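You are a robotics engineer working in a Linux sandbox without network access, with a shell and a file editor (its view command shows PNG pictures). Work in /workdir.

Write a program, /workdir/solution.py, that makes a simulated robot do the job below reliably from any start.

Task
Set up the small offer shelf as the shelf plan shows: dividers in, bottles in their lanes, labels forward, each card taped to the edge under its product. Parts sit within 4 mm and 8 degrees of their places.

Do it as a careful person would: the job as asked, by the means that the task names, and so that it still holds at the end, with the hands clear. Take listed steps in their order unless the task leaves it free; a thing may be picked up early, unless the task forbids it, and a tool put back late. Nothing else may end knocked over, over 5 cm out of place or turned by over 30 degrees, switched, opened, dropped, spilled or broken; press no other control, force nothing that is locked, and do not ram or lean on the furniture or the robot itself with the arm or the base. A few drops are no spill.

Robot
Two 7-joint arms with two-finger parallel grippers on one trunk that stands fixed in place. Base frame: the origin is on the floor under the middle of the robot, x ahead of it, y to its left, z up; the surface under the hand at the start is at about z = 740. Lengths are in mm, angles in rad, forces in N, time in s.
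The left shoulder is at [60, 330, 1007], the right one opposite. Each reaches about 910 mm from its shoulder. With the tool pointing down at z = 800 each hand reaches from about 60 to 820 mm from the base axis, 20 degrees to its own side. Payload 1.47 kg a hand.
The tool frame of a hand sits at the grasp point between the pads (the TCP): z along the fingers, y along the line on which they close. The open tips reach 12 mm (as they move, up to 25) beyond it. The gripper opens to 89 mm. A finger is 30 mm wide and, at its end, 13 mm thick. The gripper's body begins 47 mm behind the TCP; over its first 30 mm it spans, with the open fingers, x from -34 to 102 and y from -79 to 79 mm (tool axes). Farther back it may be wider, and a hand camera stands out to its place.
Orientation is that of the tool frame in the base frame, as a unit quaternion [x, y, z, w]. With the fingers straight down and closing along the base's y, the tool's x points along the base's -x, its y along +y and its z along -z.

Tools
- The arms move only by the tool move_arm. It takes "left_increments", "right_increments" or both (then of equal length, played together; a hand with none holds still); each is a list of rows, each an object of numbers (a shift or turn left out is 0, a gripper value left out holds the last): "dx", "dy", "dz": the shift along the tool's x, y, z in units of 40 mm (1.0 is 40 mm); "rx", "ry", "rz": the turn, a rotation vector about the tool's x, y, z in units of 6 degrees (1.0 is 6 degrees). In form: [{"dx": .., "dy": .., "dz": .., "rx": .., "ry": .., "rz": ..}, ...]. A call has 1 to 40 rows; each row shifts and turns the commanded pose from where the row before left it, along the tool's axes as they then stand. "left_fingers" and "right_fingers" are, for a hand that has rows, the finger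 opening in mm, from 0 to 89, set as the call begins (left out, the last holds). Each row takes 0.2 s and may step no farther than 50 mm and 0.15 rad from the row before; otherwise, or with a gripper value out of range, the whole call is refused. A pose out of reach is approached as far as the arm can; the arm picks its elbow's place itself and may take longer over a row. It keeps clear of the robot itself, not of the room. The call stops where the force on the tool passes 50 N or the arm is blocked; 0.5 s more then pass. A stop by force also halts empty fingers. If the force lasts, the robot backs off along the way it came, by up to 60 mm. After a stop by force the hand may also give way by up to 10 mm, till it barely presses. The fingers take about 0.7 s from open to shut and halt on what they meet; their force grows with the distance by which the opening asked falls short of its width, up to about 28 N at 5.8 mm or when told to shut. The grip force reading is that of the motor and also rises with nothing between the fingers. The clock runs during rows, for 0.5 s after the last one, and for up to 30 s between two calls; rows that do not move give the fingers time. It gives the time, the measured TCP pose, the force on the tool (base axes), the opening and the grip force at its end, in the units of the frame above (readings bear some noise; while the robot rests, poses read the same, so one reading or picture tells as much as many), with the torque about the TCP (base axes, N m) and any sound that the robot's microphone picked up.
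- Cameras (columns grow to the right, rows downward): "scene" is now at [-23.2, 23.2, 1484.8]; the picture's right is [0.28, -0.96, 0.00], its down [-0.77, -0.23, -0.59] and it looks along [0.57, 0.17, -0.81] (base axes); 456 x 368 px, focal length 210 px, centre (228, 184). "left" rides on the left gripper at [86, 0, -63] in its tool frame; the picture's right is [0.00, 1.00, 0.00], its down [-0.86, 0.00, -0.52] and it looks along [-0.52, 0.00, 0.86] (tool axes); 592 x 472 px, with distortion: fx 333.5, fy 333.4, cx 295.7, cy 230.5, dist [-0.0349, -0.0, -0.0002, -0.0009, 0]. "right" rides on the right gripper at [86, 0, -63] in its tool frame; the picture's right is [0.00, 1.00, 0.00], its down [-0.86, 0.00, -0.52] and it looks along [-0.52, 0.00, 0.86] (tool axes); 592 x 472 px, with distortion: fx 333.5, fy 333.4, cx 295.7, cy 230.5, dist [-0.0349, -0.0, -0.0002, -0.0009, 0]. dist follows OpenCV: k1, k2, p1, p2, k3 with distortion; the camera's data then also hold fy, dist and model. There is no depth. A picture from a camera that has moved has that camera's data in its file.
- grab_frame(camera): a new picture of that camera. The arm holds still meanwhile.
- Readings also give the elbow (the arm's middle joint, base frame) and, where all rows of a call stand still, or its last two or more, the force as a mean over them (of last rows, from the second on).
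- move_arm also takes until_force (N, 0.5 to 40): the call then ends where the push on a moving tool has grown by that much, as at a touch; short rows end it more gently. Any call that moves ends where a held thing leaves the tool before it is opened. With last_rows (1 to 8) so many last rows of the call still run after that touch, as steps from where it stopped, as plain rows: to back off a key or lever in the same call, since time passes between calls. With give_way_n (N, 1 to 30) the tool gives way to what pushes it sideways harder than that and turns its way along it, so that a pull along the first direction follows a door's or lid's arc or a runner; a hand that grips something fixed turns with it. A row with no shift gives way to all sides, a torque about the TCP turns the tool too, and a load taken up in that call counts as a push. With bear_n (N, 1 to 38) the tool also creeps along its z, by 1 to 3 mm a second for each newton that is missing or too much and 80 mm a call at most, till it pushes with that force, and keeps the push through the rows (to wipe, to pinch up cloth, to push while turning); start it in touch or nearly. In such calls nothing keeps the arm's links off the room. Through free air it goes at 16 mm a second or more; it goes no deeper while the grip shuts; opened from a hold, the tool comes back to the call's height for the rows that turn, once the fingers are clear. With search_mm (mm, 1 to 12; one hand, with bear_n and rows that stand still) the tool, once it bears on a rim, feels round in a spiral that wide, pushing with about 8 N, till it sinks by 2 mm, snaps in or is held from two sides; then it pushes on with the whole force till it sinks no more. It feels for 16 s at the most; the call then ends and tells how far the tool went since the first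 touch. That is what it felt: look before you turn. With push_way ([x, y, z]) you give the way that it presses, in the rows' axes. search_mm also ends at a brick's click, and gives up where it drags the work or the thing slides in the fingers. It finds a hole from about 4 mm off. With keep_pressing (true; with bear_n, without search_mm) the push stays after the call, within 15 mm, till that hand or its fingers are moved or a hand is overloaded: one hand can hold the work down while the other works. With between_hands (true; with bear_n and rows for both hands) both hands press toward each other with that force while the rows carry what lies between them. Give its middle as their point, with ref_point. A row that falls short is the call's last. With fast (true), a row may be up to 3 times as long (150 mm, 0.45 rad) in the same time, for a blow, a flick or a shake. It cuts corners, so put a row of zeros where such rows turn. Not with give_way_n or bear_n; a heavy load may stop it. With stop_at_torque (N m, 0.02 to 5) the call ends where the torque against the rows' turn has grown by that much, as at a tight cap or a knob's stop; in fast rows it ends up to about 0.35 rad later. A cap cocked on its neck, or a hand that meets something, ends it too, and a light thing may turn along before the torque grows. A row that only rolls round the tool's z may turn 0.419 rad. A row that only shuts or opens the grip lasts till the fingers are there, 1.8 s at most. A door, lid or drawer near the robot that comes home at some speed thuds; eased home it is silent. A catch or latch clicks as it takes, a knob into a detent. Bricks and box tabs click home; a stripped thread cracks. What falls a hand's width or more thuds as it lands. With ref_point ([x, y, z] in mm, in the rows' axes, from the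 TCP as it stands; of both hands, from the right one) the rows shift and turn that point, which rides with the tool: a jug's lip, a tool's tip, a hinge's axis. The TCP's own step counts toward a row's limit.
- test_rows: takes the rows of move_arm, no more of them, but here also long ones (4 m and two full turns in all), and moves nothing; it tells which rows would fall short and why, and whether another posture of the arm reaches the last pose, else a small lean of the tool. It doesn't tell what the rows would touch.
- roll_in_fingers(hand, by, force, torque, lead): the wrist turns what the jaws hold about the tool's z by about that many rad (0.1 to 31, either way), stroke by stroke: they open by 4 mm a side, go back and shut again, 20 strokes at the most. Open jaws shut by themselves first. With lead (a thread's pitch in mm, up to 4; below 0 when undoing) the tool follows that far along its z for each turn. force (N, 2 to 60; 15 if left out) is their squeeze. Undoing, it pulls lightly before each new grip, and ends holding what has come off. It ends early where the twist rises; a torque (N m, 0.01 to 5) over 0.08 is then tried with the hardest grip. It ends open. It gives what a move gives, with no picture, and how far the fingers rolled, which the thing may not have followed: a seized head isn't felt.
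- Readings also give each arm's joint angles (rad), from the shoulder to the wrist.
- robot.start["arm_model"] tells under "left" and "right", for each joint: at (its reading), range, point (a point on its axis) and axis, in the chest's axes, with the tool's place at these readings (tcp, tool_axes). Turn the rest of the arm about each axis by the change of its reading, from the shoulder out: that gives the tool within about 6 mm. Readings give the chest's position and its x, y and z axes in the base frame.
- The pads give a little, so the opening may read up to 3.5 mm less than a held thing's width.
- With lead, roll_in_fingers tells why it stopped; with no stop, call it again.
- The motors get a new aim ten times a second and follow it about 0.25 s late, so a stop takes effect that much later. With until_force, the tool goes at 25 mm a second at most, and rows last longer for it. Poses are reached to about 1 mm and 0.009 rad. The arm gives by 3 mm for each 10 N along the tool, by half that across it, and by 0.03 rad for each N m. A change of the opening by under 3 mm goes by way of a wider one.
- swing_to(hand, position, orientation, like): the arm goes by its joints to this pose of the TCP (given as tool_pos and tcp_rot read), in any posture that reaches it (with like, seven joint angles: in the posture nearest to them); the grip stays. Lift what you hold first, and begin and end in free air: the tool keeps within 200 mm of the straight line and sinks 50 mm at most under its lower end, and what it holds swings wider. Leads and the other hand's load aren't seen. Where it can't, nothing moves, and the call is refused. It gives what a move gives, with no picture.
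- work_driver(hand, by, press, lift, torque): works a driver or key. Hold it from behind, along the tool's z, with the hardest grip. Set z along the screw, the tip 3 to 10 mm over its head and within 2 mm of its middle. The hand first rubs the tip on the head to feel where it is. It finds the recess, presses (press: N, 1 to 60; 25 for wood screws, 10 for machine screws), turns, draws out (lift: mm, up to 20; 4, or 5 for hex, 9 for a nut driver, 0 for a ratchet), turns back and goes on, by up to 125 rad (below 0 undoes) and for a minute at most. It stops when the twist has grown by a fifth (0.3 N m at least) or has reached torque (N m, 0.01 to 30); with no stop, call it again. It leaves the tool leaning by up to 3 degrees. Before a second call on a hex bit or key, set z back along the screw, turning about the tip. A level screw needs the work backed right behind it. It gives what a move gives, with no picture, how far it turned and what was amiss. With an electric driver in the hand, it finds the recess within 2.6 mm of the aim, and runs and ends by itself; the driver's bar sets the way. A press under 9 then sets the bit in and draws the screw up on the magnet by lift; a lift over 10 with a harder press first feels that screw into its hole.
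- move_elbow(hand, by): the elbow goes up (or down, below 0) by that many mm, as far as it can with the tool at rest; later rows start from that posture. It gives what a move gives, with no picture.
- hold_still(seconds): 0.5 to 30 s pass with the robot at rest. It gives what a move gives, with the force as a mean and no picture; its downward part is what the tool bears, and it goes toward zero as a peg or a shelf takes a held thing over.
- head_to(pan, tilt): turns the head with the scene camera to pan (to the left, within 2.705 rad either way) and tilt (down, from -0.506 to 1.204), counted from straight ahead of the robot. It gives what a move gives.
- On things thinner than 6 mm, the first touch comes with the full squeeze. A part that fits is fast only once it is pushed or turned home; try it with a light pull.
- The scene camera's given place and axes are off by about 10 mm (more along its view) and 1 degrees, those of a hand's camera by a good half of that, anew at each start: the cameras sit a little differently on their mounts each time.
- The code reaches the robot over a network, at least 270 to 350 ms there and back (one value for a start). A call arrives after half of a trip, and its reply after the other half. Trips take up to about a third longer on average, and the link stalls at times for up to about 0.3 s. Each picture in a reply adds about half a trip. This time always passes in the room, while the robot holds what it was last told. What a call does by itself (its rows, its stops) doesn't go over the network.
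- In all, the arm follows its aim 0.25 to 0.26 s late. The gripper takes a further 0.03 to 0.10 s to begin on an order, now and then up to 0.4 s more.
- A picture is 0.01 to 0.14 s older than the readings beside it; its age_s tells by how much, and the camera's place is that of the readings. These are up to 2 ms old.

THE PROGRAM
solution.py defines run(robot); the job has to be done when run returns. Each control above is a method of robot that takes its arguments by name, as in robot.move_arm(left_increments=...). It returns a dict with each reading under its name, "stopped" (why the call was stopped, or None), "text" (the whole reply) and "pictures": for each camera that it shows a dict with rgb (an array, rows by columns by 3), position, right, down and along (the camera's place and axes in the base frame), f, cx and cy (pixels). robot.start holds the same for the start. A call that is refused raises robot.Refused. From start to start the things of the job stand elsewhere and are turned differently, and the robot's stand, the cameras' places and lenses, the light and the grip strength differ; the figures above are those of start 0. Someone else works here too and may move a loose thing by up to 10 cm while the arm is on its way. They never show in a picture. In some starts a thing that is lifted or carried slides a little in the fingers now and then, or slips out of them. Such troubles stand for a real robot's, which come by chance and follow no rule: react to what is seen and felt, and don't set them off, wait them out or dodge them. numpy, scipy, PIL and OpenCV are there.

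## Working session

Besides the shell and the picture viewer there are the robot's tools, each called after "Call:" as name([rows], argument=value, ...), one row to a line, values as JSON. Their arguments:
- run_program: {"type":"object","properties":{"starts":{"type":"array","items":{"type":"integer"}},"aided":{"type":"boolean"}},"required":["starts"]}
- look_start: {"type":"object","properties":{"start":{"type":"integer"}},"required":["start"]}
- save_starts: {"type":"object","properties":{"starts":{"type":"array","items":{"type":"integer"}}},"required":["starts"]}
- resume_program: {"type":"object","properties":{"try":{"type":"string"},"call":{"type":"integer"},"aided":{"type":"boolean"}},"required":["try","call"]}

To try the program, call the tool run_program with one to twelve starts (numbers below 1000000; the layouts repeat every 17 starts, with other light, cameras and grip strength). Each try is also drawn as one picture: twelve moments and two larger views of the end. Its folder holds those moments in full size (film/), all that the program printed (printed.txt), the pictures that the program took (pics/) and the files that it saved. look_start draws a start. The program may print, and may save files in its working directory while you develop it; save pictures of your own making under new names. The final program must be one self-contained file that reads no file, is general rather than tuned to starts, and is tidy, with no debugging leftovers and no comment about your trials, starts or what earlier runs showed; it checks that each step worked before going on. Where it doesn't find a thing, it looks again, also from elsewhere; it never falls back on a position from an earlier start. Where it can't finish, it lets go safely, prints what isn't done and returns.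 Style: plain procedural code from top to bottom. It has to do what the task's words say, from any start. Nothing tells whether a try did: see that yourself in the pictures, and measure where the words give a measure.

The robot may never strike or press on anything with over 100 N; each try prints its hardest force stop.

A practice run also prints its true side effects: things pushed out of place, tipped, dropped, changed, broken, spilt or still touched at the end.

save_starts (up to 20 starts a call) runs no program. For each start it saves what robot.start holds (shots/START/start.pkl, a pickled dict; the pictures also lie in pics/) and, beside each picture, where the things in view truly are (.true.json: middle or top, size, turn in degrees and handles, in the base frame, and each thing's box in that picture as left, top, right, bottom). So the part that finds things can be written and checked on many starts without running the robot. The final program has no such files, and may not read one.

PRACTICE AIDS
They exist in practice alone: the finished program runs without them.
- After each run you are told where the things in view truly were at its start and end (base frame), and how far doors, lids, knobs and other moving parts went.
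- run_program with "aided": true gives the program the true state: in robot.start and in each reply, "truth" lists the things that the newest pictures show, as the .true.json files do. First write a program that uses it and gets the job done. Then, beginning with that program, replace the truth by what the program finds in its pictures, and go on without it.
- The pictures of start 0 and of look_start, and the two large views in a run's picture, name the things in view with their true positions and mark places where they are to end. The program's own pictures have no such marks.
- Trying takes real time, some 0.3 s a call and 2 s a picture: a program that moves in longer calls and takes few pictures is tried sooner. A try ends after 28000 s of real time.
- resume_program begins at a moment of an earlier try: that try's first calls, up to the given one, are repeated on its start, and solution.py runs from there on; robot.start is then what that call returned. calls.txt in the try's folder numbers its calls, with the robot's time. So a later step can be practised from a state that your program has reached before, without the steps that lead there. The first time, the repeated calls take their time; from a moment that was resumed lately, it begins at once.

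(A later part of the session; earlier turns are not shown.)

View /workdir/dev/end_033a.png

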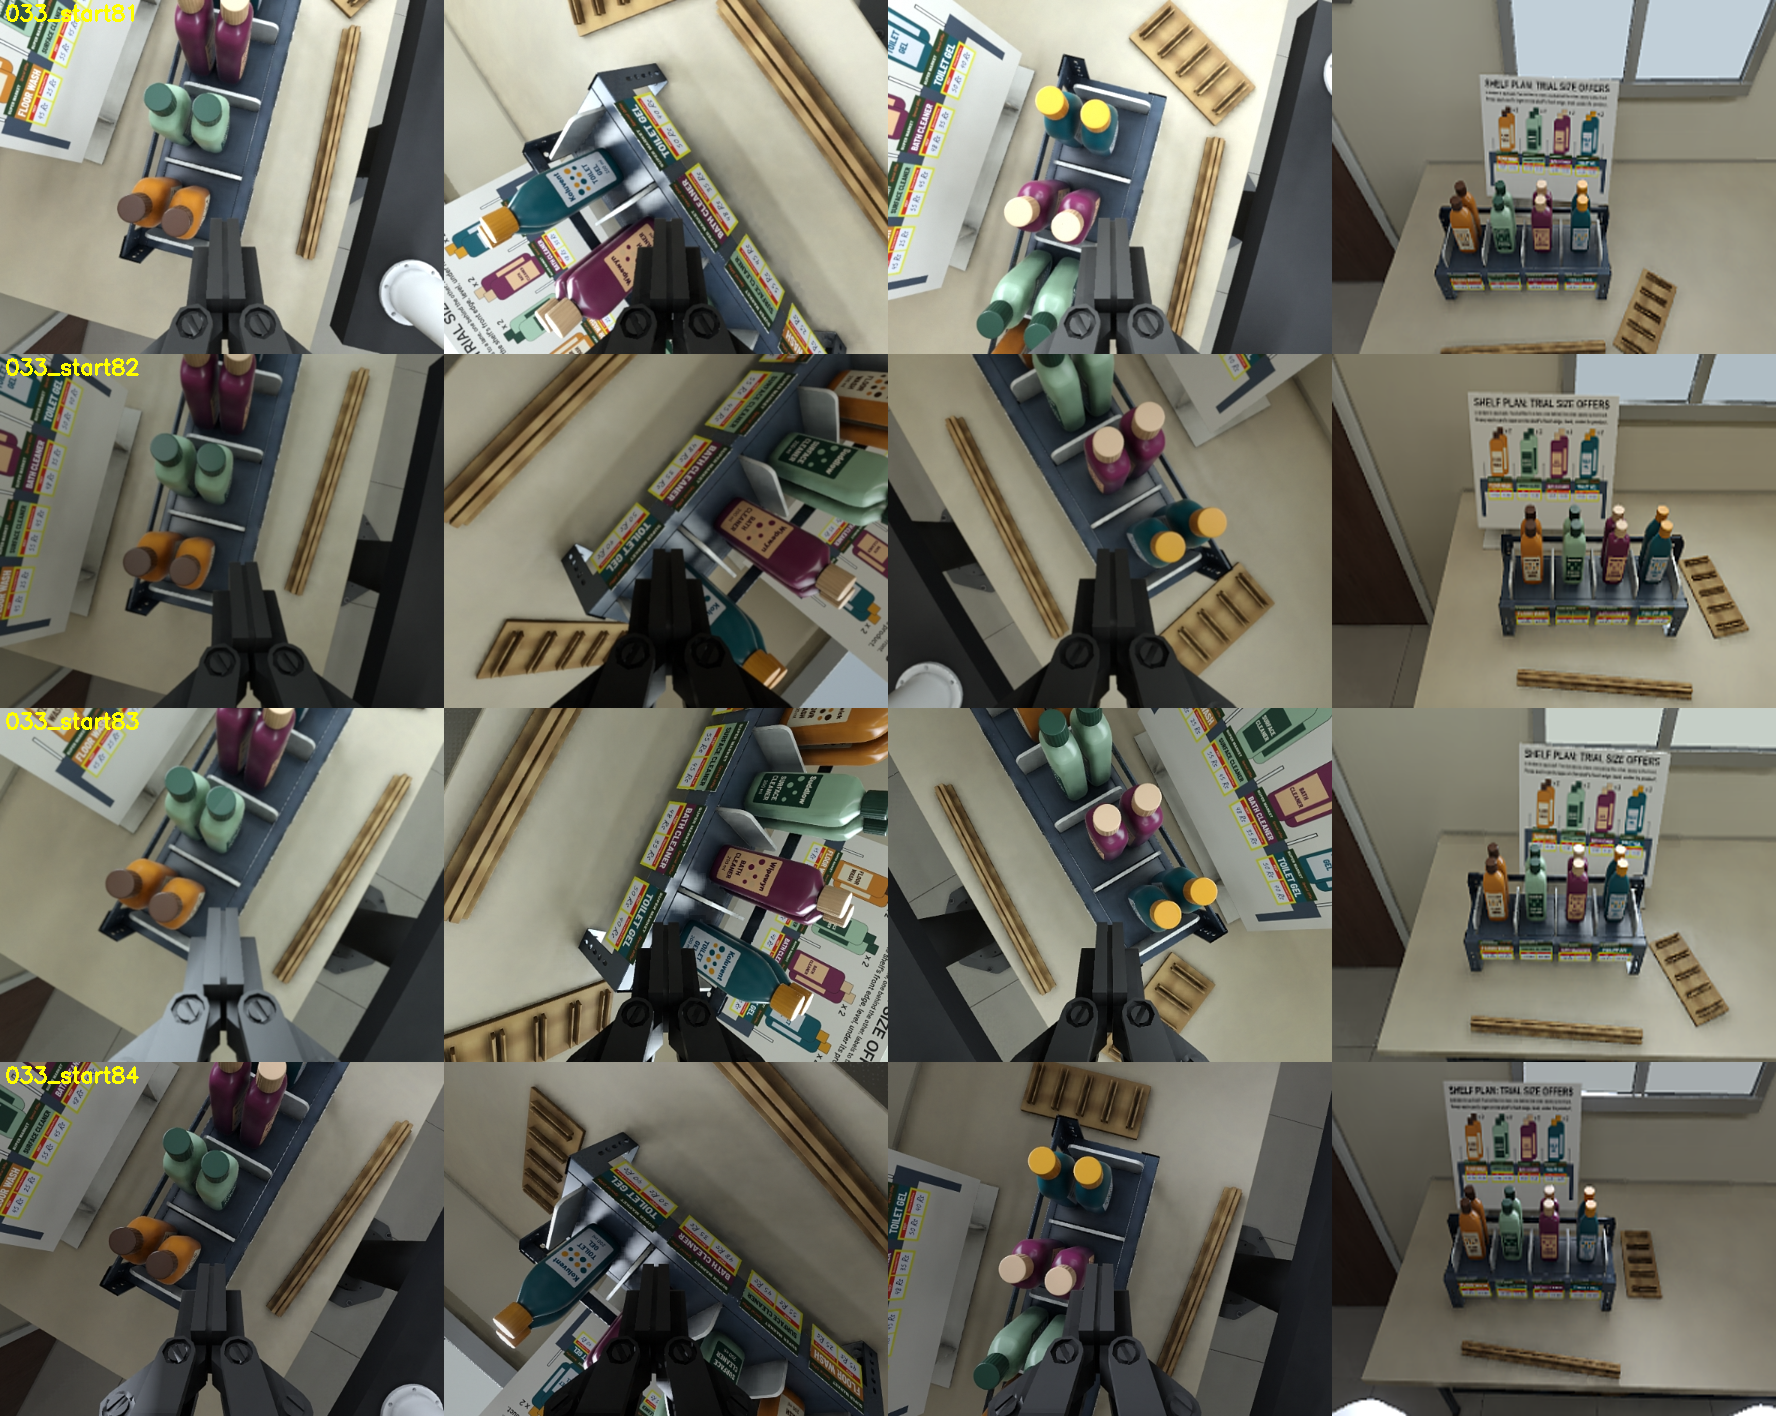

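View /workdir/dev/end_033b.png

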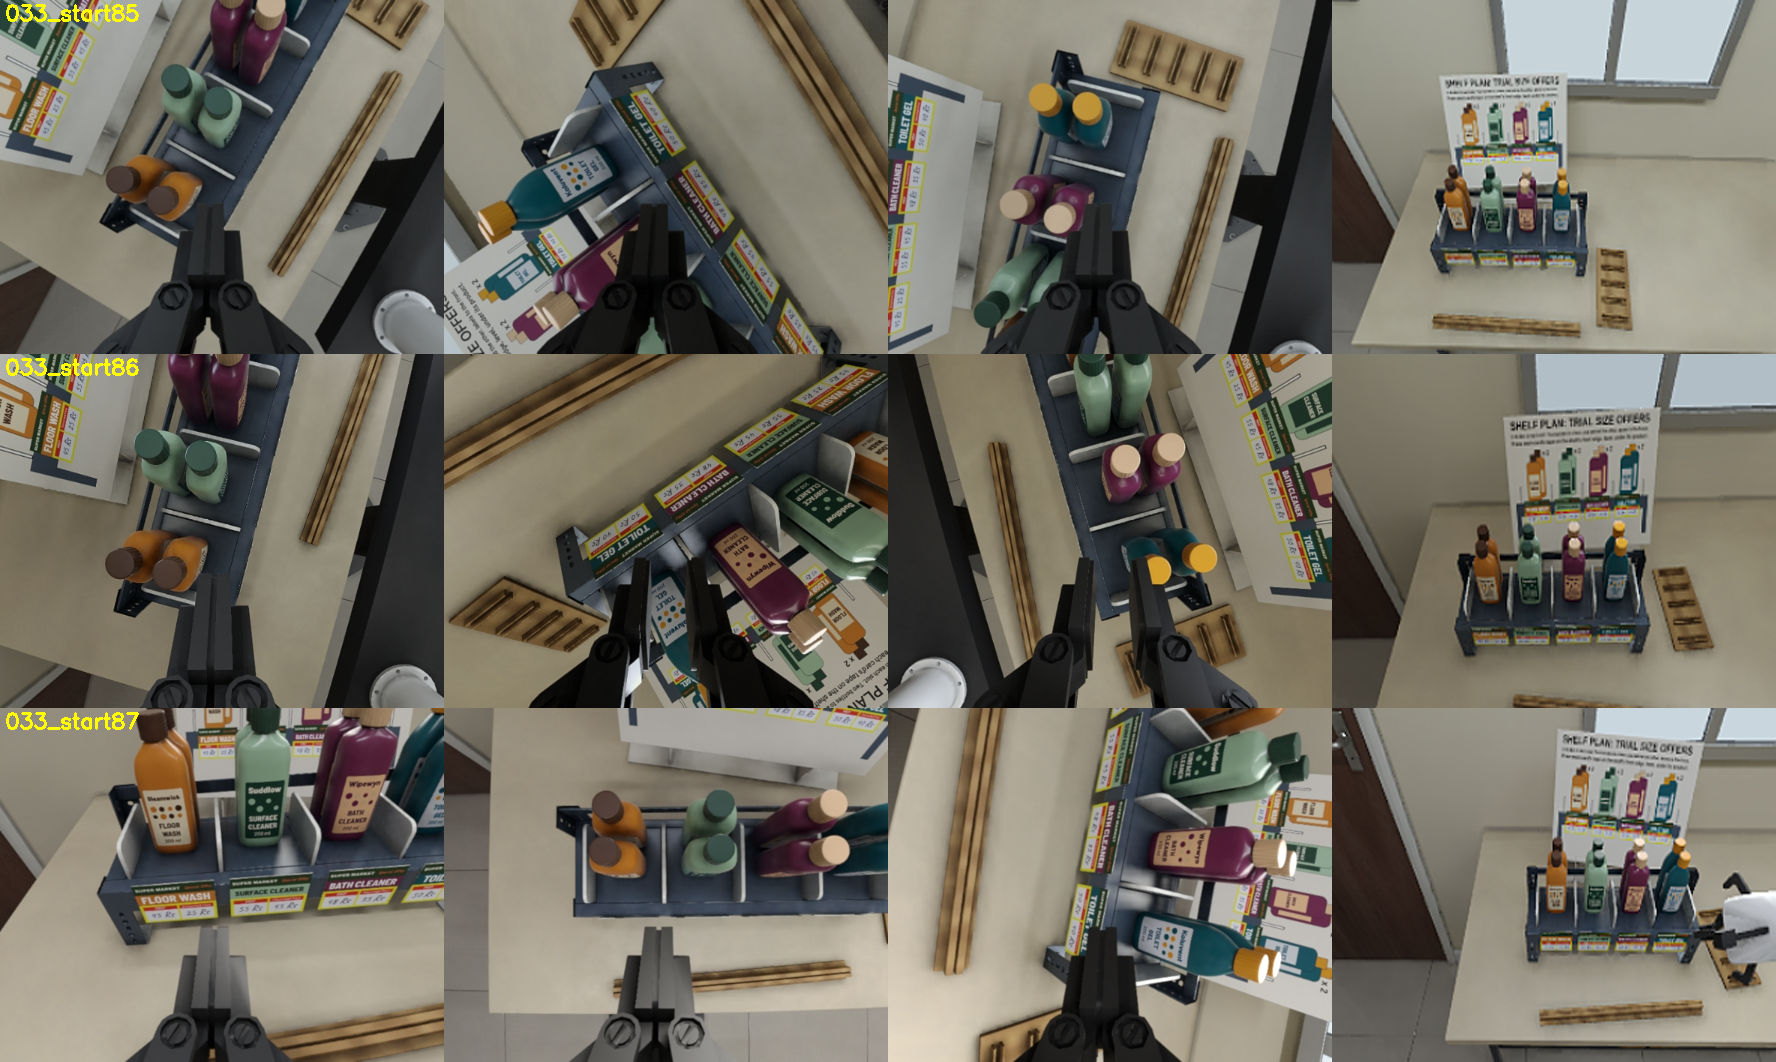

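View /workdir/runs/033_start87/film.png

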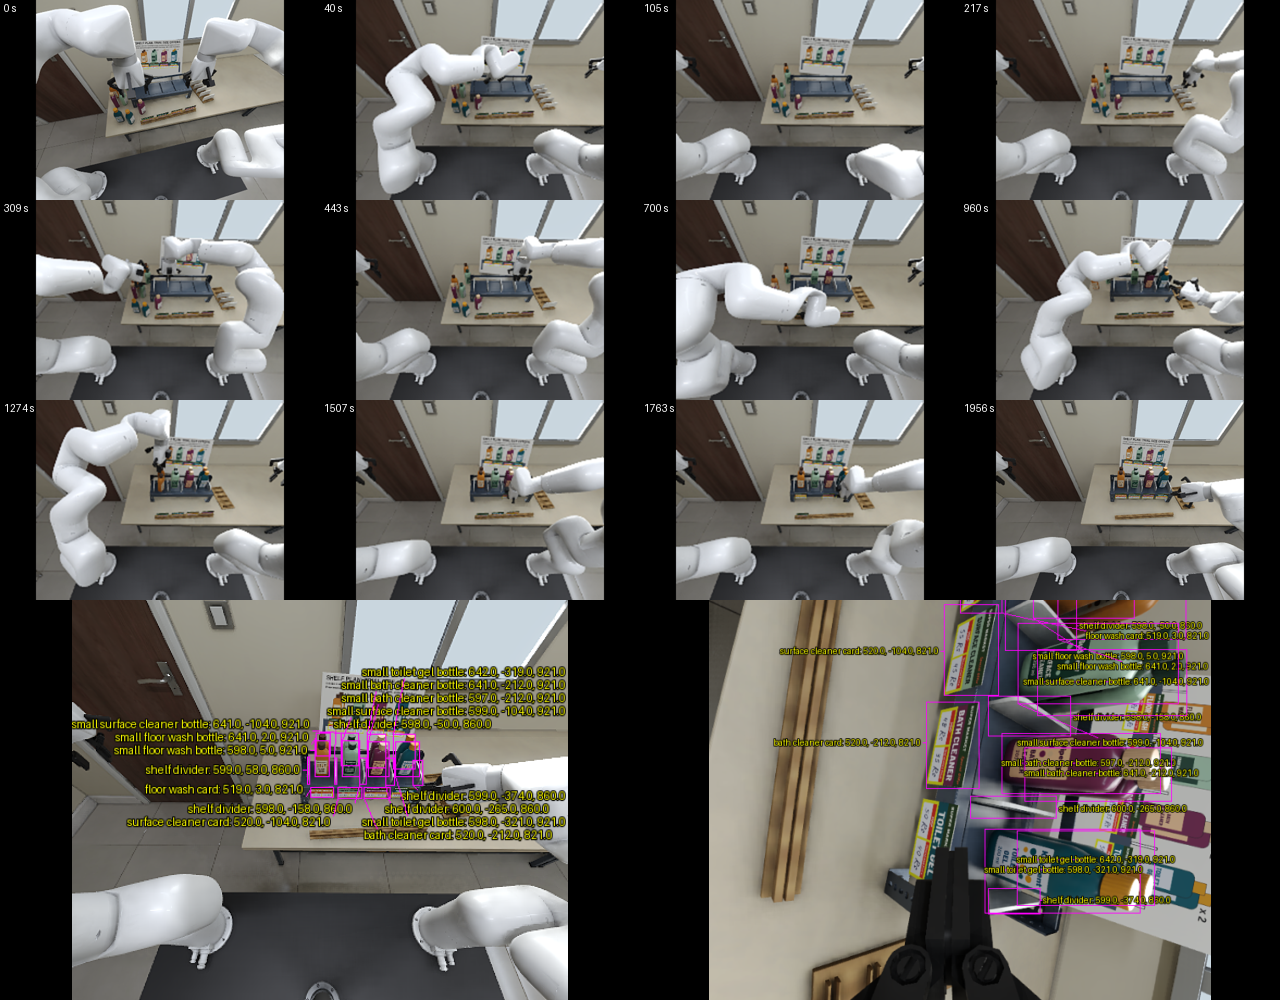

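```bash
cd /workdir; tail -25 runs/033_start87/calls.txt; ls runs/033_start87/pics | tail -12 | tr '\n' ' '; for f in $(ls runs/033_start87/pics/*.json | tail -5); do echo $f; cat $f; echo; done; sed -n '/^# -* the arms. reach/,/^# -* cameras/p' solution.py | sed -n '30,520p'
```

```text
633 1862.5 s move_arm
634 1864.9 s move_arm
635 1866.3 s move_arm
636 1866.6 s grab_frame
637 1867.1 s grab_frame
638 1876.6 s move_arm
639 1884.4 s move_arm
640 1886.6 s move_arm
641 1889.3 s move_arm
642 1890.5 s move_arm
643 1892.4 s move_arm
644 1895.2 s move_arm
645 1896.4 s move_arm
646 1898.6 s move_arm
647 1901.2 s move_arm
648 1902.4 s move_arm
649 1904.4 s move_arm
650 1912.0 s move_arm
651 1912.3 s grab_frame
652 1915.6 s move_arm
653 1915.9 s grab_frame
654 1922.0 s move_arm
655 1922.3 s grab_frame
656 1924.9 s move_elbow
657 1956.3 s move_arm
675_left.json 675_left.png 691_right.json 691_right.png 692_left.json 692_left.png 706_right.json 706_right.png 708_right.json 708_right.png 710_right.json 710_right.png runs/033_start87/pics/691_right.json
{"position": [520.1, -17.8, 995.6], "right": [0.9999, -0.01, 0.0128], "down": [-0.0151, -0.8573, 0.5147], "along": [0.0058, -0.5148, -0.8573], "f": 333.5, "cx": 295.7, "cy": 230.5, "fy": 333.4, "dist": [-0.0349, -0.0, -0.0002, -0.0009, 0], "model": "radial", "age_s": 0.035}
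runs/033_start87/pics/692_left.json
{"position": [271.4, -14.8, 977.0], "right": [0.3204, 0.9458, -0.0532], "down": [0.4184, -0.0909, 0.9037], "along": [0.8499, -0.3119, -0.4248], "f": 333.5, "cx": 295.7, "cy": 230.5, "fy": 333.4, "dist": [-0.0349, -0.0, -0.0002, -0.0009, 0], "model": "radial", "age_s": 0.049}
runs/033_start87/pics/706_right.json
{"position": [321.2, -46.6, 1034.5], "right": [-0.0566, -0.9968, -0.0558], "down": [-0.6869, 0.0794, -0.7224], "along": [0.7246, -0.0026, -0.6892], "f": 333.5, "cx": 295.7, "cy": 230.5, "fy": 333.4, "dist": [-0.0349, -0.0, -0.0002, -0.0009, 0], "model": "radial", "age_s": 0.04}
runs/033_start87/pics/708_right.json
{"position": [560.1, -49.9, 1226.8], "right": [-0.0152, -0.9999, 0.0007], "down": [-0.9995, 0.0151, -0.027], "along": [0.0269, -0.0011, -0.9996], "f": 333.5, "cx": 295.7, "cy": 230.5, "fy": 333.4, "dist": [-0.0349, -0.0, -0.0002, -0.0009, 0], "model": "radial", "age_s": 0.03}
runs/033_start87/pics/710_right.json
{"position": [328.8, -280.6, 1066.2], "right": [0.7324, 0.1846, 0.6553], "down": [0.1629, -0.982, 0.0946], "along": [0.6611, 0.0375, -0.7493], "f": 333.5, "cx": 295.7, "cy": 230.5, "fy": 333.4, "dist": [-0.0349, -0.0, -0.0002, -0.0009, 0], "model": "radial", "age_s": 0.034}


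def solve_joints(hand, pose, joints, spare=0.06):
    """The joints nearest to the given ones that reach the pose, or None."""
    low, high = world.arm[hand].limits
    for _ in range(25):
        tool, points, axes = forward(hand, joints)
        miss = np.concatenate([pose[:3, 3] - tool[:3, 3], 200 * cv2.Rodrigues(pose[:3, :3] @ tool[:3, :3].T)[0][:, 0]])
        if miss @ miss < 0.25:
            return joints if np.all((joints > low + spare) & (joints < high - spare)) else None
        jacobian = np.vstack([np.cross(axes, tool[:3, 3] - points).T, 200 * axes.T])
        step = jacobian.T @ np.linalg.solve(jacobian @ jacobian.T + 25 * np.eye(6), miss)
        joints = joints + step * min(1, 0.35 / np.abs(step).max())
    return None


def bearing(hand, point):
    way = point - world.arm[hand].shoulder
    return np.arctan2(way[1], way[0])


def lean_and_roll(hand, pose):
    """The tool's lean from straight down, and its roll from the camera facing away from the shoulder."""
    axis = np.array([pose[1, 2], -pose[0, 2], 0])
    size = np.linalg.norm(axis)
    lean = axis / max(size, 1e-9) * np.arctan2(size, -pose[2, 2])
    side = turn(*-lean)[:3, :3] @ pose[:3, 0]
    return lean, wrap(np.arctan2(side[1], side[0]) - bearing(hand, pose[:3, 3] - 200 * pose[:3, 2]))


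def stretch(hand, pose):
    """How far the wrist is from the shoulder; the straight arm spans 649 mm."""
    way = pose[:3, 3] - 247 * pose[:3, 2] - world.arm[hand].shoulder
    along = way @ pose[:3, 2]
    return np.hypot(along, np.sqrt(max(way @ way - along ** 2, 0)) - 76)


def easy_joints(hand, pose, bend=-0.45):
    """The joints that reach the pose with the elbow up and the wrist bent so far, well within their ranges; or None."""
    roll = lean_and_roll(hand, pose)[1]
    if not 190 < stretch(hand, pose) < 644 or abs(roll) > 2.75:
        return None
    guess = [-SIDE[hand] * bearing(hand, pose[:3, 3] - 200 * pose[:3, 2]), 0.2, 0, 1.6, 0, 1.3, SIDE[hand] * roll]
    joints = solve_joints(hand, pose, np.array(guess), spare=0.25)
    return joints if joints is not None and bend < joints[5] < 2.7 and abs(joints[4]) < 1.7 else None


def between(hand, start, goal, step=40.0):
    """Poses along the straight line, rolling the way round that the last joint allows."""
    (lean0, roll0), (lean1, roll1) = lean_and_roll(hand, start), lean_and_roll(hand, goal)
    yaw0 = roll0 + bearing(hand, start[:3, 3] - 200 * start[:3, 2])
    yaw1 = roll1 + bearing(hand, goal[:3, 3] - 200 * goal[:3, 2])
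    if abs(wrap(yaw1 - yaw0)) < 0.3:
        yaw1 = yaw0 + wrap(yaw1 - yaw0)
    count = int(max(distance(start, goal) / step, (np.linalg.norm(lean1 - lean0) + abs(yaw1 - yaw0)) / 0.13)) + 1
    return [shift(*(start[:3, 3] * (1 - t) + goal[:3, 3] * t)) @ turn(*(lean0 * (1 - t) + lean1 * t))
            @ turn(0, 0, yaw0 * (1 - t) + yaw1 * t) @ DOWN for t in np.arange(1, count + 1) / count]


def follow(hand, poses, joints):
    """The joints that the arm goes through along the poses, or None where it cannot follow."""
    track = []
    for pose in poses:
        after = solve_joints(hand, pose, joints) if stretch(hand, pose) < 647 else None
        if after is None or np.abs(after - joints).max() > 0.45:
            return None
        joints = after
        track.append(joints)
    return track


# ---------------------------------------------------------------- room to move in

def box(pose, low, high):
    low, high = np.array(low, float), np.array(high, float)
    return pose @ shift(*(low + high) / 2), np.abs(high - low) / 2


def boxes_of(thing, pose):
    if thing.kind == "bottle":
        return [box(pose, (-18.5, -27, 0), (18.5, 27, 122)), box(pose, (-13.5, -13.5, 122), (13.5, 13.5, 153))]
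    if thing.kind == "divider":
        return [box(pose, (-2.5, -55.5, -55), (2.5, 55.5, 0))]
    return [box(pose, (-0.5, -45, -64), (0.5, 45, 0))]


def shelf_boxes():
    return [box(world.shelf, low, high) for low, high in (
        ((0, -POST_HALF, -DECK_HEIGHT), (DECK_DEPTH, POST_HALF, 0)), ((145, -DECK_HALF, 38), (150, DECK_HALF, 59)),
        ((122, -POST_HALF, 0), (151, -222, 63)), ((122, 222, 0), (151, POST_HALF, 63)))]


def as_room(boxes):
    return np.array([inverse(pose) for pose, _ in boxes]), np.array([half for _, half in boxes])


def loose_boxes(without=None):
    """The plan and the things whose places are known, apart from those in the hands."""
    found = [] if world.plan is None else [box(world.plan, (-3, -213, -34), (60, 213, 270))]
    for thing in world.things:
        if thing.pose is not None and all(thing is not left_out for left_out in (without, *world.load.values())):
            found += boxes_of(thing, thing.pose)
    return found


def scenery(without=None):
    """The table, the robot's neck, the shelf, the wall behind it and all that is known to stand about."""
    base = np.eye(4)
    found = [box(base, (-500, -1200, 0), (1500, 1200, TABLE_Z)), box(base, (-90, -60, 0), (30, 60, 1600))]
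    if world.shelf is not None:
        found += shelf_boxes() + [box(world.shelf, (500, -900, -99), (600, 900, 900))]
    return found + world.stands + loose_boxes(without)


def obstacles(without=None):
    """Everything that an arm must not touch, with the space that it has not yet seen into."""
    return as_room(scenery(without) + world.unseen)


def hand_boxes(hand):
    tool, half = pose_of(hand), world.reading[hand + "_width"] / 2
    return [box(tool, (-16, side * half, -30), (16, side * (half + 14), 26)) for side in (-1, 1)] + [
        box(tool, low, high) for low, high in (
            ((-18, -half - 34, -50), (18, half + 34, -20)), ((-38, -54, -290), (38, 54, -44)),
            ((-10, -88, -88), (10, 88, -42)), ((-58, -19, -130), (112, 19, -62)))]


def hand_balls(opening):
    """The gripper with its camera as balls: x, y, z and radius in the tool's frame."""
    half, link = opening / 2, -17 - opening / 6
    side = np.vstack([
        grid((-9, 9), (half + 6.5,), (18,), (7,)), grid((-9, 9), (half + 8,), (6, -7, -20), (7,)),
        grid((0,), (half + 23, half + 34.5), (link,), (6,)), [(0, half + 32, link - 15, 9)],
        grid((0,), (half + 19,), (-36, -55), (15,)), grid((-18, 0, 18), (43.5,), (-53.5,), (7,)),
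        grid((-13, 13), (10, 32), (-58.5,), (12,)), grid((0,), (20,), (-80, -105), (32,)), [(0, 14, -145, 38)]])
    return np.vstack([side, side * (1, -1, 1, 1), grid((0,), (0,), (-195, -240), (48,)),
                      [(-37, 0, -93, 23), (-37, 0, -110, 22), (94, 0, -81, 23), (58, 0, -110, 20)]])


def thing_balls(thing, pose=np.eye(4)):
    """Points all over a thing, as balls of no size."""
    if thing.kind == "bottle":
        points = rings(tuple((z, 18.7, 27.3) for z in range(0, 116, 23)) + CAP[:2])[::5]
    else:
        middle, half = boxes_of(thing, np.eye(4))[0]
        points = apply(middle, grid((-1, 1), np.linspace(-1, 1, 5), np.linspace(-1, 1, 4)) * half)
    return np.pad(apply(pose, points), ((0, 0), (0, 1)))


def carried(balls, poses):
    poses = np.asarray(poses)
    centres = balls[:, :3] @ poses[:, :3, :3].transpose(0, 2, 1) + poses[:, None, :3, 3]
    return np.concatenate([centres, np.broadcast_to(balls[:, 3:], centres.shape[:2] + (1,))], -1)


def link_balls(hand, joints):
    points = forward(hand, joints)[1]
    centres = np.vstack([np.linspace(points[1], points[3], 5)[1:], np.linspace(points[3], points[4], 7)[1:]])
    return np.pad(centres, ((0, 0), (0, 1)), constant_values=58)


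def other_arm(hand):
    other = OTHER[hand]
    stand = [np.append(world.arm[other].shoulder - (0, 0, down), 70) for down in (0, 100, 200)]
    return np.vstack([stand, link_balls(other, joints_of(other)), carried(balls_of(other), [pose_of(other)])[0]])


def balls_of(hand):
    balls = hand_balls(max(world.reading[hand + "_width"], world.opening[hand]))
    if world.load[hand] is None:
        return balls
    return np.vstack([balls, thing_balls(world.load[hand], inverse(world.grasp[hand].pose))])


def gaps(balls, room, arm=None):
    """How far each ball is from the nearest obstacle; the other arm counts as 30 mm thicker than it is."""
    x, y, z, radius = flat = balls.reshape(-1, 4).T.astype(np.float32)
    frames, halves = (part.astype(np.float32) for part in room)
    beyond = [np.abs(frames[:, i, :3] @ flat[:3] + frames[:, i, 3:]) - halves[:, i, None] for i in range(3)]
    gap = np.sqrt(sum(np.maximum(each, 0) ** 2 for each in beyond).min(0))
    if arm is not None:
        ax, ay, az, thick = arm.T.astype(np.float32)[..., None]
        gap = np.minimum(gap, (np.sqrt((x - ax) ** 2 + (y - ay) ** 2 + (z - az) ** 2) - thick - 30).min(0))
    return (gap - radius).reshape(balls.shape[:-1])


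def depths(eye, ways, room):
    """How far along each way from the eye, in its own lengths, the first obstacle lies."""
    start = (room[0][:, :3, :3] @ eye + room[0][:, :3, 3]).astype(np.float32)
    enter, leave = -np.inf, np.inf
    for i in range(3):
        way = room[0][:, i, :3].astype(np.float32) @ ways.T.astype(np.float32) + 1e-9
        near, far = ((side * room[1][:, i] - start[:, i]).astype(np.float32)[:, None] / way for side in (-1, 1))
        enter, leave = np.maximum(enter, np.minimum(near, far)), np.minimum(leave, np.maximum(near, far))
    return np.where((enter < leave) & (leave > 0), enter, 1e4).min(0)


def in_sight(eye, points, room):
    return depths(eye, points - eye, room) > 0.985


def within_reach(hand, pose, pivot, leans=range(0, 46, 5), limit=630):
    """The pose, leaned about the pivot (a point of the tool) until the arm reaches it; or None."""
    point = apply(pose, pivot)
    way = bearing(hand, point)
    for lean in np.radians(leans):
        leaned = shift(*point) @ turn(lean * np.sin(way), -lean * np.cos(way), 0) @ shift(*-point) @ pose
        if stretch(hand, leaned) < limit:
            return leaned
    return None


def detours(hand, start, goal, pivot, hazard):
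    """Lists of poses to go by: the shortest first, counting each stretch of the pivot's way by the hazard there."""
    rng = np.random.default_rng(0)
    ends = [apply(pose, pivot) for pose in (start, goal)]
    middle = between(hand, start, goal)
    middle = middle[(len(middle) - 1) // 2]
    ways = []
    for i in range(400 if hazard is None else 1200):
        level = np.interp(rng.random() ** (1 if hazard is None else 3), (0, 1), (max(ends[0][2], ends[1][2]), 1230))
        stray = rng.normal(size=(3, 2)) * np.array([[40], [130], [40]]) * (rng.random((3, 1)) < (i > 20) * 0.5)
        vias = [shift(*offset, level - apply(pose, pivot)[2]) @ pose
                for pose, offset in zip((start, middle, goal), stray)]
        vias = [via for via, kept in zip(vias, rng.random(3) < 0.8) if kept and i]
        points = np.array([ends[0]] + [apply(via, pivot) for via in vias] + [ends[1]])
        lengths = np.linalg.norm(np.diff(points, axis=0), axis=1)
        if hazard is not None:
            lengths *= hazard(np.linspace(points[:-1], points[1:], 12).reshape(-1, 3)).reshape(12, -1).mean(0)
        ways.append((lengths.sum() + 15 * len(vias), vias))
    for _, vias in sorted(ways, key=lambda way: way[0]):
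        vias = [within_reach(hand, via, pivot) for via in vias]
        if all(via is not None for via in vias):
            yield vias


def route(hand, start, goal, joints, balls, room, step, hazard=None, pivot=None):
    """Poses from start to goal that the arm can follow with 25 mm to spare, or nearly as much as the ends leave."""
    arm = other_arm(hand)
    pivot = np.array([0, 0, balls[:, 2].max()]) if pivot is None else pivot
    ends = carried(balls, [start, goal])
    at_ends = gaps(ends, room, arm).min(1)
    at_ends = np.minimum(0.75 * at_ends, at_ends - 1)
    for_links = np.minimum(15, gaps(link_balls(hand, joints), room, arm) - 10)

    def free(poses):
        swept = carried(balls, poses)
        gone = np.linalg.norm(swept[:, None, :, :2] - ends[..., :2], axis=3)
        return np.all(gaps(swept, room, arm) >= np.minimum(25, (at_ends[:, None] + 0.1 * gone).min(1)))

    for vias in itertools.islice(detours(hand, start, goal, pivot, hazard), 400):
        legs = list(itertools.pairwise([start, *vias, goal]))
        poses = [pose for leg in legs for pose in between(hand, *leg, step)]
        if min(np.hypot(*(pose[:2, 3] - world.arm[hand].shoulder[:2])) for pose in poses) < 150:
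            continue
        if not free(poses[::3]) or not free([pose for leg in legs for pose in between(hand, *leg, 10)]):
            continue
        track = follow(hand, poses, joints)
        if track and np.all(gaps(np.array([link_balls(hand, q) for q in track]), room, arm) > for_links):
            return poses
    return None


# ---------------------------------------------------------------- moving

def pose_of(hand):
    pose = shift(*world.reading[hand + "_tool_pos"])
    pose[:3, :3] = Rotation.from_quat(world.reading[hand + "_tcp_rot"]).as_matrix()
    return pose


def joints_of(hand):
    return np.array(world.reading[hand + "_joint angles"], float)


def play(hand, poses, fingers=None, rest=2, **options):
    """Moves the hand through the poses; gives why it was stopped, or None."""
    rows = []
    for pose in poses:
        step = inverse(world.aim[hand]) @ pose
        values = np.concatenate([step[:3, 3] / 40, rotation_vector(step) / np.radians(6)])
        rows.append(dict(zip(("dx", "dy", "dz", "rx", "ry", "rz"), map(float, values))))
        world.aim[hand] = pose
    rows += [{"dx": 0.0}] * rest
    if fingers is not None:
        options[hand + "_fingers"] = world.opening[hand] = float(fingers)
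    for first in range(0, len(rows), 40):
        world.reading = world.robot.move_arm(**{hand + "_increments": rows[first:first + 40]}, **options)
        stopped = world.reading["stopped"] or ("out of reach" if "out of reach" in world.reading["text"] else None)
        if stopped:
            world.aim[hand] = pose_of(hand)
            return stopped
    return None


def glide(hand, goal, step=20.0, **options):
    return play(hand, between(hand, world.aim[hand], goal, step), **options)


def nudge(hand, way, step=20.0, **options):
    return glide(hand, shift(*way) @ world.aim[hand], step, **options)


def set_fingers(hand, opening):
    play(hand, [], opening, rest=2 + int(abs(opening - world.reading[hand + "_width"]) / 22))


def settle(hand, goal, within=0.7):
    """Corrects the aim until the measured pose is the goal."""
    for gain in (1, 0.8, 0.7, 0.6, 0.5, 0.5):
        miss = goal[:3, 3] - pose_of(hand)[:3, 3]
        twist = rotation_vector(goal @ inverse(pose_of(hand)))
        if np.linalg.norm(miss) < within and np.linalg.norm(twist) < 0.008:
            return
        aim = turn(*gain * twist) @ world.aim[hand]
        aim[:3, 3] = world.aim[hand][:3, 3] + gain * miss
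        must(glide(hand, aim, 10.0))


def must(stopped):
    if stopped:
        raise RuntimeError(f"a move was stopped: {stopped}")


def swing(hand, goal):
    """Takes the empty hand by its joints to the goal, in the easy posture. False if the air is not free for that."""
    easy = easy_joints(hand, goal)
    swept = carried(balls_of(hand), [forward(hand, q)[0] for q in np.linspace(joints_of(hand), easy, 24)])
    if world.load[hand] is not None or gaps(swept, obstacles(), other_arm(hand)).min() < 55:
        return False
    try:
        world.reading = world.robot.swing_to(hand=hand, position=goal[:3, 3].tolist(), like=easy.tolist(),
                                             orientation=Rotation.from_matrix(goal[:3, :3]).as_quat().tolist())
    except world.robot.Refused:
        return False
    world.aim[hand] = pose_of(hand)
    return True


def straighten_arm(hand):
    """Brings the elbow back up and the joints back toward the middle of their ranges, where they have drifted."""
    easy = easy_joints(hand, pose_of(hand), 0.3)
    if easy is None or np.abs(easy - joints_of(hand)).max() < 0.55:
        return
    swing(hand, pose_of(hand))
    if forward(hand, easy)[1][3, 2] - forward(hand, joints_of(hand))[1][3, 2] > 20:
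        world.reading = world.robot.move_elbow(hand=hand, by=300)
    world.aim[hand] = pose_of(hand)


def way_to(hand, goal, fingers=None):
    balls = balls_of(hand) if fingers is None else np.vstack([balls_of(hand), hand_balls(fingers)])
    step = 45.0 if world.load[hand] is None else 20.0
    return route(hand, world.aim[hand], goal, joints_of(hand), balls, obstacles(), step)


def travel(hand, goal, fingers=None):
    """Takes the hand to the goal, clear of everything known."""
    poses = way_to(hand, goal, fingers)
    if poses is None:
        straighten_arm(hand)
        poses = way_to(hand, goal, fingers)
    if poses is None and not is_parked(hand) and swing(hand, park_pose(hand)):
        poses = way_to(hand, goal, fingers)
    if poses is None:
        raise RuntimeError(f"the {hand} hand finds no free way")
    must(play(hand, poses, fingers, rest=3))


def park_pose(hand):
    return shift(380, SIDE[hand] * 560, 1130) @ turn(0, 0, SIDE[hand] * 0.6) @ DOWN


def is_parked(hand):
    return distance(world.aim[hand], park_pose(hand)) < 10


def park(hand):
    if not is_parked(hand):
        travel(hand, park_pose(hand))
        straighten_arm(hand)


# ---------------------------------------------------------------- cameras
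```

```bash
cd /workdir; for f in rise look_round look_at look lay_down; do sed -n "/^def $f(/,/^\$/p" solution.py; done; grep -n "^def " solution.py | sed -n '55,200p' | cut -d: -f2 | tr '\n' ' '
```

```text
def rise(hand):
    """Takes the empty hand back, and up above everything on the table."""
    retreat(hand)
    nudge(hand, (0, 0, np.clip(TABLE_Z + 300 - pose_of(hand)[2, 3], 0, 120)))

def look_round(x, y, eyes):
    """Views of a spot of the table, given in the shelf's frame, from eyes given relative to it."""
    views, target = [], on_shelf(x, y, -50)
    hand = hands_by_nearness(target)[0]
    park(OTHER[hand])
    for eye in eyes:
        views.append(look(hand, on_shelf(x + eye[0], y + eye[1], eye[2]), target))
    return [view for view in views if view is not None]

def look(hand, eye, target, roll=None):
    """A view of the target from the eye, or from as near to it as the hand gets; None if it gets nowhere."""
    return look_from(hand, np.linspace(eye, world.arm[hand].shoulder + (300, 0, 200), 16), target, roll)

def lay_down(hand):
    """Takes the held thing, turned as it was found, over the roomiest spot in reach and lowers it until it touches."""
    thing = world.load[hand]
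    spots = apply(world.shelf, grid(range(-125, 300, 50), range(-486, 400, 54), (0,)))
    spots[:, 2] = ground_under(spots)
    roomy = gaps(np.pad(spots + (0, 0, 80), ((0, 0), (0, 1))), obstacles())
    spots = spots[np.argsort(np.linalg.norm(spots - pose_of(hand)[:3, 3], axis=1) / 20 - roomy)]
    found = shift(*-middle_of(thing)) @ thing.pose
    found = shift(0, 0, 30 - thing_balls(thing, found)[:, 2].min()) @ found @ world.grasp[hand].pose
    goals = (upright(*spot, yaw) @ found for spot in spots if over_table(spot, 0) for yaw in (0, 1.6, -1.6, 3.1))
    ways = (way_to(hand, goal) for goal in goals if easy_joints(hand, goal) is not None)
    play(hand, next(filter(None, itertools.islice(ways, 8)), []))
    nudge(hand, (0, 0, TABLE_Z + 10 - pose_of(hand)[2, 3]), 4.0, until_force=3)

def travel(hand, goal, fingers=None) def park_pose(hand) def is_parked(hand) def park(hand) def mounted(view, error) def project(view, points) def sample(image, pixels, smooth=cv2.INTER_LINEAR) def paint(mask, view, points, value) def make_view(camera, picture) def photograph(camera) def screens(view, thing=None) def viewpoints(hand, eyes, target, roll=None) def look_from(hand, eyes, target, roll=None) def look(hand, eye, target, roll=None) def look_at_face(hand, thing, pose, away, shunned=()) def on_shelf(*point) def stroke(start, end, outward, look, spacing=6.0) def find_edges(view, pose, outline, reach, colour=None) def visible(view, pose, outline, room=None) def misses(view, pose, edges) def shelf_outline(eye) def spot_shelf(view, near, span) def fit_shelf(views, start) def calibrate(views) def balance(view) def within(values, bounds, soft) def feature(view, name) def unexplained(view, room, known) def likeness(views, pattern, poses) def strayed(pose, steps) def best_poses(views, pattern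, poses, spread, count) def placed_at(spots, attitudes) def read_plan(views) def rings(levels) def on_label(side, ys, zs) def divider_face(x) def silhouette(view, pose, points) def outlines(thing, view, pose, finely=True) def stand_under(thing, pose) def edges_of(thing, view, pose, reach, room) def refine(thing, views, guess, slack, frame=None, reaches=REACHES) def best_fit(thing, views, guesses, slack, frame=None, lead=0.0, reaches=REACHES) def middle_of(thing) def over_deck(points) def over_table(point, margin) def ground_under(points) def stands(pose) def slack_of(thing, pose) def pattern_of(thing, standing) def laid_flat(thing, pose, spot) def look_alikes(thing, pose, standing) def set_level(thing, pose) def product_on(card, pose, views) def is_other_card(thing, views) def whereabouts(thing, core, standing) def hunt(thing, views, standing) def locate(thing, views, anyhow) def confirm(thing, views, slack=None) def label_way(thing, pose, view) def read_label(thing, view) def hands_by_nearness(point) def view_face(thing, pose, away, shunned=()) def study(thing) def look_round(x, y, eyes) def review(views, slack=None) def lose(thing, near) def lost_things() def unseen_space() def look_for_cards(spots) def search(things) def survey_shelf() def survey_things(views) def slot_place(index) def bottle_place(lane, x) def card_place(lane) def grasp_at(pads, width, cost, play=24.0, felt=8.0, skew=0.0) def face_grasps(offsets=(0,), leans=range(-40, 41, 10), depth=23) def corner_grasps() def grasps(thing, many) def odd_grasps(many) def entry(thing, place, room) def way_out(thing, place) def lift_off(thing, place) def reach_for(hand, thing, place, grasp) def effort(hand, thing, place, grasp, room, taking) def costs_at(thing, place, options, taking) def stopovers(thing, near) def plan_move(thing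, goal, many=False) def fall_hazard(bottle) def low_way(hand, bottle, grasp, start, goal, joints, balls, room) def carry_way(hand, thing, grasp, start, joints, place) def can_carry(hand, thing, grasp, place) def slides(thing) def drags(thing) def meetings(hand, goal) def name_of(thing) def holds(hand) def check_hold(hand) def is_pinch(thing, grasp) def load_pose(hand) def backed_off(hand, pose) def grip(hand, thing, grasp, goal, place) def take(hand, thing, grasp) def drag(thing) def inspect_load(hand, views) def hand_over(hand, goal) def release(hand) def stand_bottle(hand, place, watch) def insert_divider(hand, place, watch) def stick_card(hand, place, watch) def set_down(hand, place) def retreat(hand) def rise(hand) def lay_down(hand) def deliver(hand, wanted) def press_card(thing, hands) def report(trouble) def begin(robot) def lay_out() def sits(thing, place) def open_places() def unpressed_cards() def rank_of(thing, place) def next_move() def choose_leg(thing, goal) def move_thing(thing, place) def recover(thing) def inspect_shelf() def finish() def run(robot) 
```

```bash
cd /workdir; for d in runs/03[123]_start*; do echo "$d: $(tail -4 $d/calls.txt | tr '\n' ';')  $(ls $d/pics | tail -8 | grep png | tr '\n' ' ')"; done; cat dev/ed.py; cat build.sh; cat dev/tail_log.py
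```

```text
runs/031_start71: 587 1574.6 s move_arm;588 1574.9 s grab_frame;589 1587.4 s move_arm;590 1589.1 s move_arm;  634_left.png 637_left.png 639_left.png 641_left.png 
runs/031_start72: 626 1677.9 s grab_frame;627 1679.8 s swing_to;628 1687.9 s move_arm;629 1693.0 s move_arm;  674_left.png 676_left.png 679_right.png 681_right.png 
runs/031_start73: 600 1672.0 s move_arm;601 1672.4 s grab_frame;602 1681.4 s move_arm;603 1686.6 s move_arm;  645_left.png 648_left.png 651_right.png 653_right.png 
runs/031_start74: 609 1573.6 s move_arm;610 1573.9 s grab_frame;611 1582.9 s move_arm;612 1588.0 s move_arm;  653_left.png 655_left.png 660_right.png 662_right.png 
runs/032_start75: 624 1773.7 s move_arm;625 1774.0 s grab_frame;626 1784.3 s move_arm;627 1789.1 s move_arm;  672_right.png 675_right.png 677_right.png 679_right.png 
runs/032_start76: 622 1717.1 s move_arm;623 1717.5 s grab_frame;624 1729.4 s move_arm;625 1734.2 s move_arm;  670_right.png 672_right.png 675_right.png 678_right.png 
runs/032_start77: 667 1866.1 s move_arm;668 1866.5 s grab_frame;669 1879.7 s move_arm;670 1884.9 s move_arm;  717_left.png 719_left.png 722_right.png 724_right.png 
runs/032_start78: 596 1630.6 s move_arm;597 1630.9 s grab_frame;598 1642.7 s move_arm;599 1647.5 s move_arm;  644_left.png 646_left.png 649_right.png 651_right.png 
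runs/032_start79: 606 1692.3 s move_arm;607 1692.7 s grab_frame;608 1706.8 s move_arm;609 1708.3 s move_arm;  654_left.png 657_left.png 660_left.png 662_left.png 
runs/032_start80: 580 1655.5 s move_arm;581 1655.9 s grab_frame;582 1666.8 s move_arm;583 1672.1 s move_arm;  626_left.png 628_left.png 632_right.png 634_right.png 
runs/033_start81: 639 1965.3 s move_arm;640 1965.7 s grab_frame;641 1982.4 s move_arm;642 1984.0 s move_arm;  689_left.png 691_left.png 693_left.png 695_left.png 
runs/033_start82: 667 2008.4 s move_arm;668 2008.8 s grab_frame;669 2021.0 s move_arm;670 2025.9 s move_arm;  716_left.png 718_left.png 721_right.png 723_right.png 
runs/033_start83: 588 1738.4 s move_arm;589 1738.8 s grab_frame;590 1753.5 s move_arm;591 1758.4 s move_arm;  633_left.png 635_left.png 638_right.png 640_right.png 
runs/033_start84: 679 2123.7 s move_arm;680 2123.9 s grab_frame;681 2141.8 s move_arm;682 2143.3 s move_arm;  728_left.png 731_left.png 733_left.png 735_left.png 
runs/033_start85: 650 1979.9 s move_arm;651 1980.2 s grab_frame;652 1995.4 s move_arm;653 1996.9 s move_arm;  698_left.png 701_left.png 703_left.png 706_left.png 
runs/033_start86: 684 2036.0 s move_arm;685 2036.3 s grab_frame;686 2049.3 s move_arm;687 2054.6 s move_arm;  733_left.png 735_left.png 738_right.png 740_right.png 
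runs/033_start87: 654 1922.0 s move_arm;655 1922.3 s grab_frame;656 1924.9 s move_elbow;657 1956.3 s move_arm;  692_left.png 706_right.png 708_right.png 710_right.png 
def sub(f,a,b):
    f='/workdir/'+(f if '/' in f else __import__('glob').glob('src/'+f+'*',root_dir='/workdir')[0])
    s=open(f).read(); assert s.count(a)==1,(f,a,s.count(a)); open(f,'w').write(s.replace(a,b))
#!/bin/bash
# build.sh extra-files... : joins src/*.py and the given files into solution.py
cd /workdir && cat src/[a-z]_*.py "$@" > solution.py && python3 -m py_compile solution.py && wc -l solution.py


# ---- development only
import pickle, time, copy
np.set_printoptions(precision=2, suppress=True, linewidth=170)
LOG = dict(n=0, truth=None, calls=0, focus=None)
def light(t): return SimpleNamespace(**{k: v for k, v in vars(t).items() if k != 'views'}, views=[])
def state():
    d = {k: v for k, v in vars(world).items() if k not in ('robot', 'reading', 'things', 'load', 'dbg', 'arm')}
    d['things'] = [light(t) for t in world.things]
    d['load'] = {h: next((l for l, t in zip(d['things'], world.things) if t is world.load[h]), None) for h in HANDS}
    d['focus'] = next((l for l, t in zip(d['things'], world.things) if t is LOG['focus']), None)
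    return d
def out(*a):
    with open('moves.txt', 'a') as o: print(*a, file=o)
def note(what, *a):
    if what in ('confirm', 'review', 'load'):
        t, f = a[:2]; ref = a[2] if what == 'load' else t.pose; e = inverse(ref) @ f.pose
        out('##', 'v%d' % LOG['n'], what, name_of(t), '%.2f' % f.share, f.agree, f.expected, 'd', e[:3, 3], np.degrees(rotation_vector(e)), 'mid', apply(f.pose, MIDDLE[t.kind]))
        if what == 'load' and (distance(ref, f.pose) > 4 or angle_between(ref, f.pose) > .07 or f.share < .5): print('  v%d load' % LOG['n'], name_of(t), '%.2f' % f.share, e[:3, 3].round(), np.degrees(rotation_vector(e)).round())
    else: out('##', what, *a)
_report = report
def report(trouble):
    print('%.0f s c%d v%d: %s' % (world.reading['clock'], LOG['calls'], LOG['n'], str(trouble)[:110])); out('## TROUBLE', trouble)
    pickle.dump(state(), open('s%03d.pkl' % LOG['calls'], 'wb'))
_move_thing = move_thing
def move_thing(thing, place):
    LOG['focus'] = thing; out('## MOVE', name_of(thing), apply(inverse(world.shelf), thing.pose[:3, 3]), '->', apply(inverse(world.shelf), place.pose[:3, 3]))
    return _move_thing(thing, place)
_locate = locate
def locate(thing, views, anyhow):
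    _locate(thing, views, anyhow); f = world.dbg
    out('## locate', 'v%d' % LOG['n'], name_of(thing), f and ('%.2f %.2f' % (f.share, f.likely)), thing.pose is not None and (middle_of(thing).round(1).tolist(), round(np.degrees(tilt_of(thing.pose)))))
    if anyhow or thing.pose is None: print('  v%d locate' % LOG['n'], name_of(thing), 'no' if thing.pose is None else (middle_of(thing).round().tolist(), round(np.degrees(tilt_of(thing.pose)))))
_survey_things = survey_things
def survey_things(views):
    _survey_things(views); pickle.dump(state(), open('survey.pkl', 'wb'))
    if globals().get('ONLY_SURVEY'): raise KeyError('survey only')
_begin = begin
def begin(robot):
    _begin(robot)
    if not globals().get('RESUME'): return
    r = pickle.load(open(RESUME, 'rb'))
    for k, v in r.items():
        if k not in ('picture', 'camera', 'truth', 'call', 'tag', 'reading', 'aim', 'opening', 'focus'): setattr(world, k, v)
    if any(v is not None for v in world.load.values()): recover(next(v for v in world.load.values() if v is not None))
class Spy:
    def __init__(self, robot):
        self._r = robot; self.start = robot.start; self.Refused = robot.Refused
    def __getattr__(self, name):
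        f = getattr(self._r, name)
        def call(**a):
            r = f(**a); LOG['calls'] += 1
            if name == 'grab_frame':
                LOG['n'] += 1; LOG['truth'] = r.get('truth')
                cam = a['camera']
                pic = dict(r['pictures'][cam]); pic['rgb'] = cv2.imencode('.png', pic['rgb'], [cv2.IMWRITE_PNG_COMPRESSION, 1])[1]
                import sys
                tag = []; fr = sys._getframe(1)
                while fr and len(tag) < 9: tag.append(fr.f_code.co_name); fr = fr.f_back
                pickle.dump(dict(state(), camera=cam, picture=pic, truth=r.get('truth'), call=LOG['calls'], tag=tag,
                                 reading={k: v for k, v in world.reading.items() if k not in ('pictures', 'truth', 'arm_model')}), open('v%03d.pkl' % LOG['n'], 'wb'))
                out(LOG['calls'], 'pic v%d' % LOG['n'], cam, tag[1:4])
            else:
                extra = [l for l in r['text'].split('\n') if not l.startswith(('left_', 'right_', 'clock', 'chest', 'head pan', 'left joints', 'right joints'))]
                for h in [h for h in HANDS if h + '_increments' in a or a.get('hand') == h]:
                    out(LOG['calls'], name, 't=%.1f' % r['clock'], h[0], len(a.get(h + '_increments', [])), np.array(r[h + '_tool_pos']), 'w', r[h + '_width'], 'F', r[h + '_contact_force'],
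                        'q', np.array(r[h + '_joint angles']).round(1).tolist(), r['stopped'] or '', extra or '')
            return r
        return call
_run = run
def run(robot):
    t = time.time(); c = time.process_time()
    try:
        _run(Spy(robot))
    except Exception as e:
        import traceback
        print('CRASH', repr(e)[:150], [(f.name, f.lineno) for f in traceback.extract_tb(e.__traceback__)][2:])
    finally:
        pickle.dump(state(), open('end.pkl', 'wb'))
        print('[dev] real %.0f s, cpu %.0f s, calls %d, pictures %d, clock %.0f' % (time.time() - t, time.process_time() - c, LOG['calls'], LOG['n'], world.reading['clock']))
```

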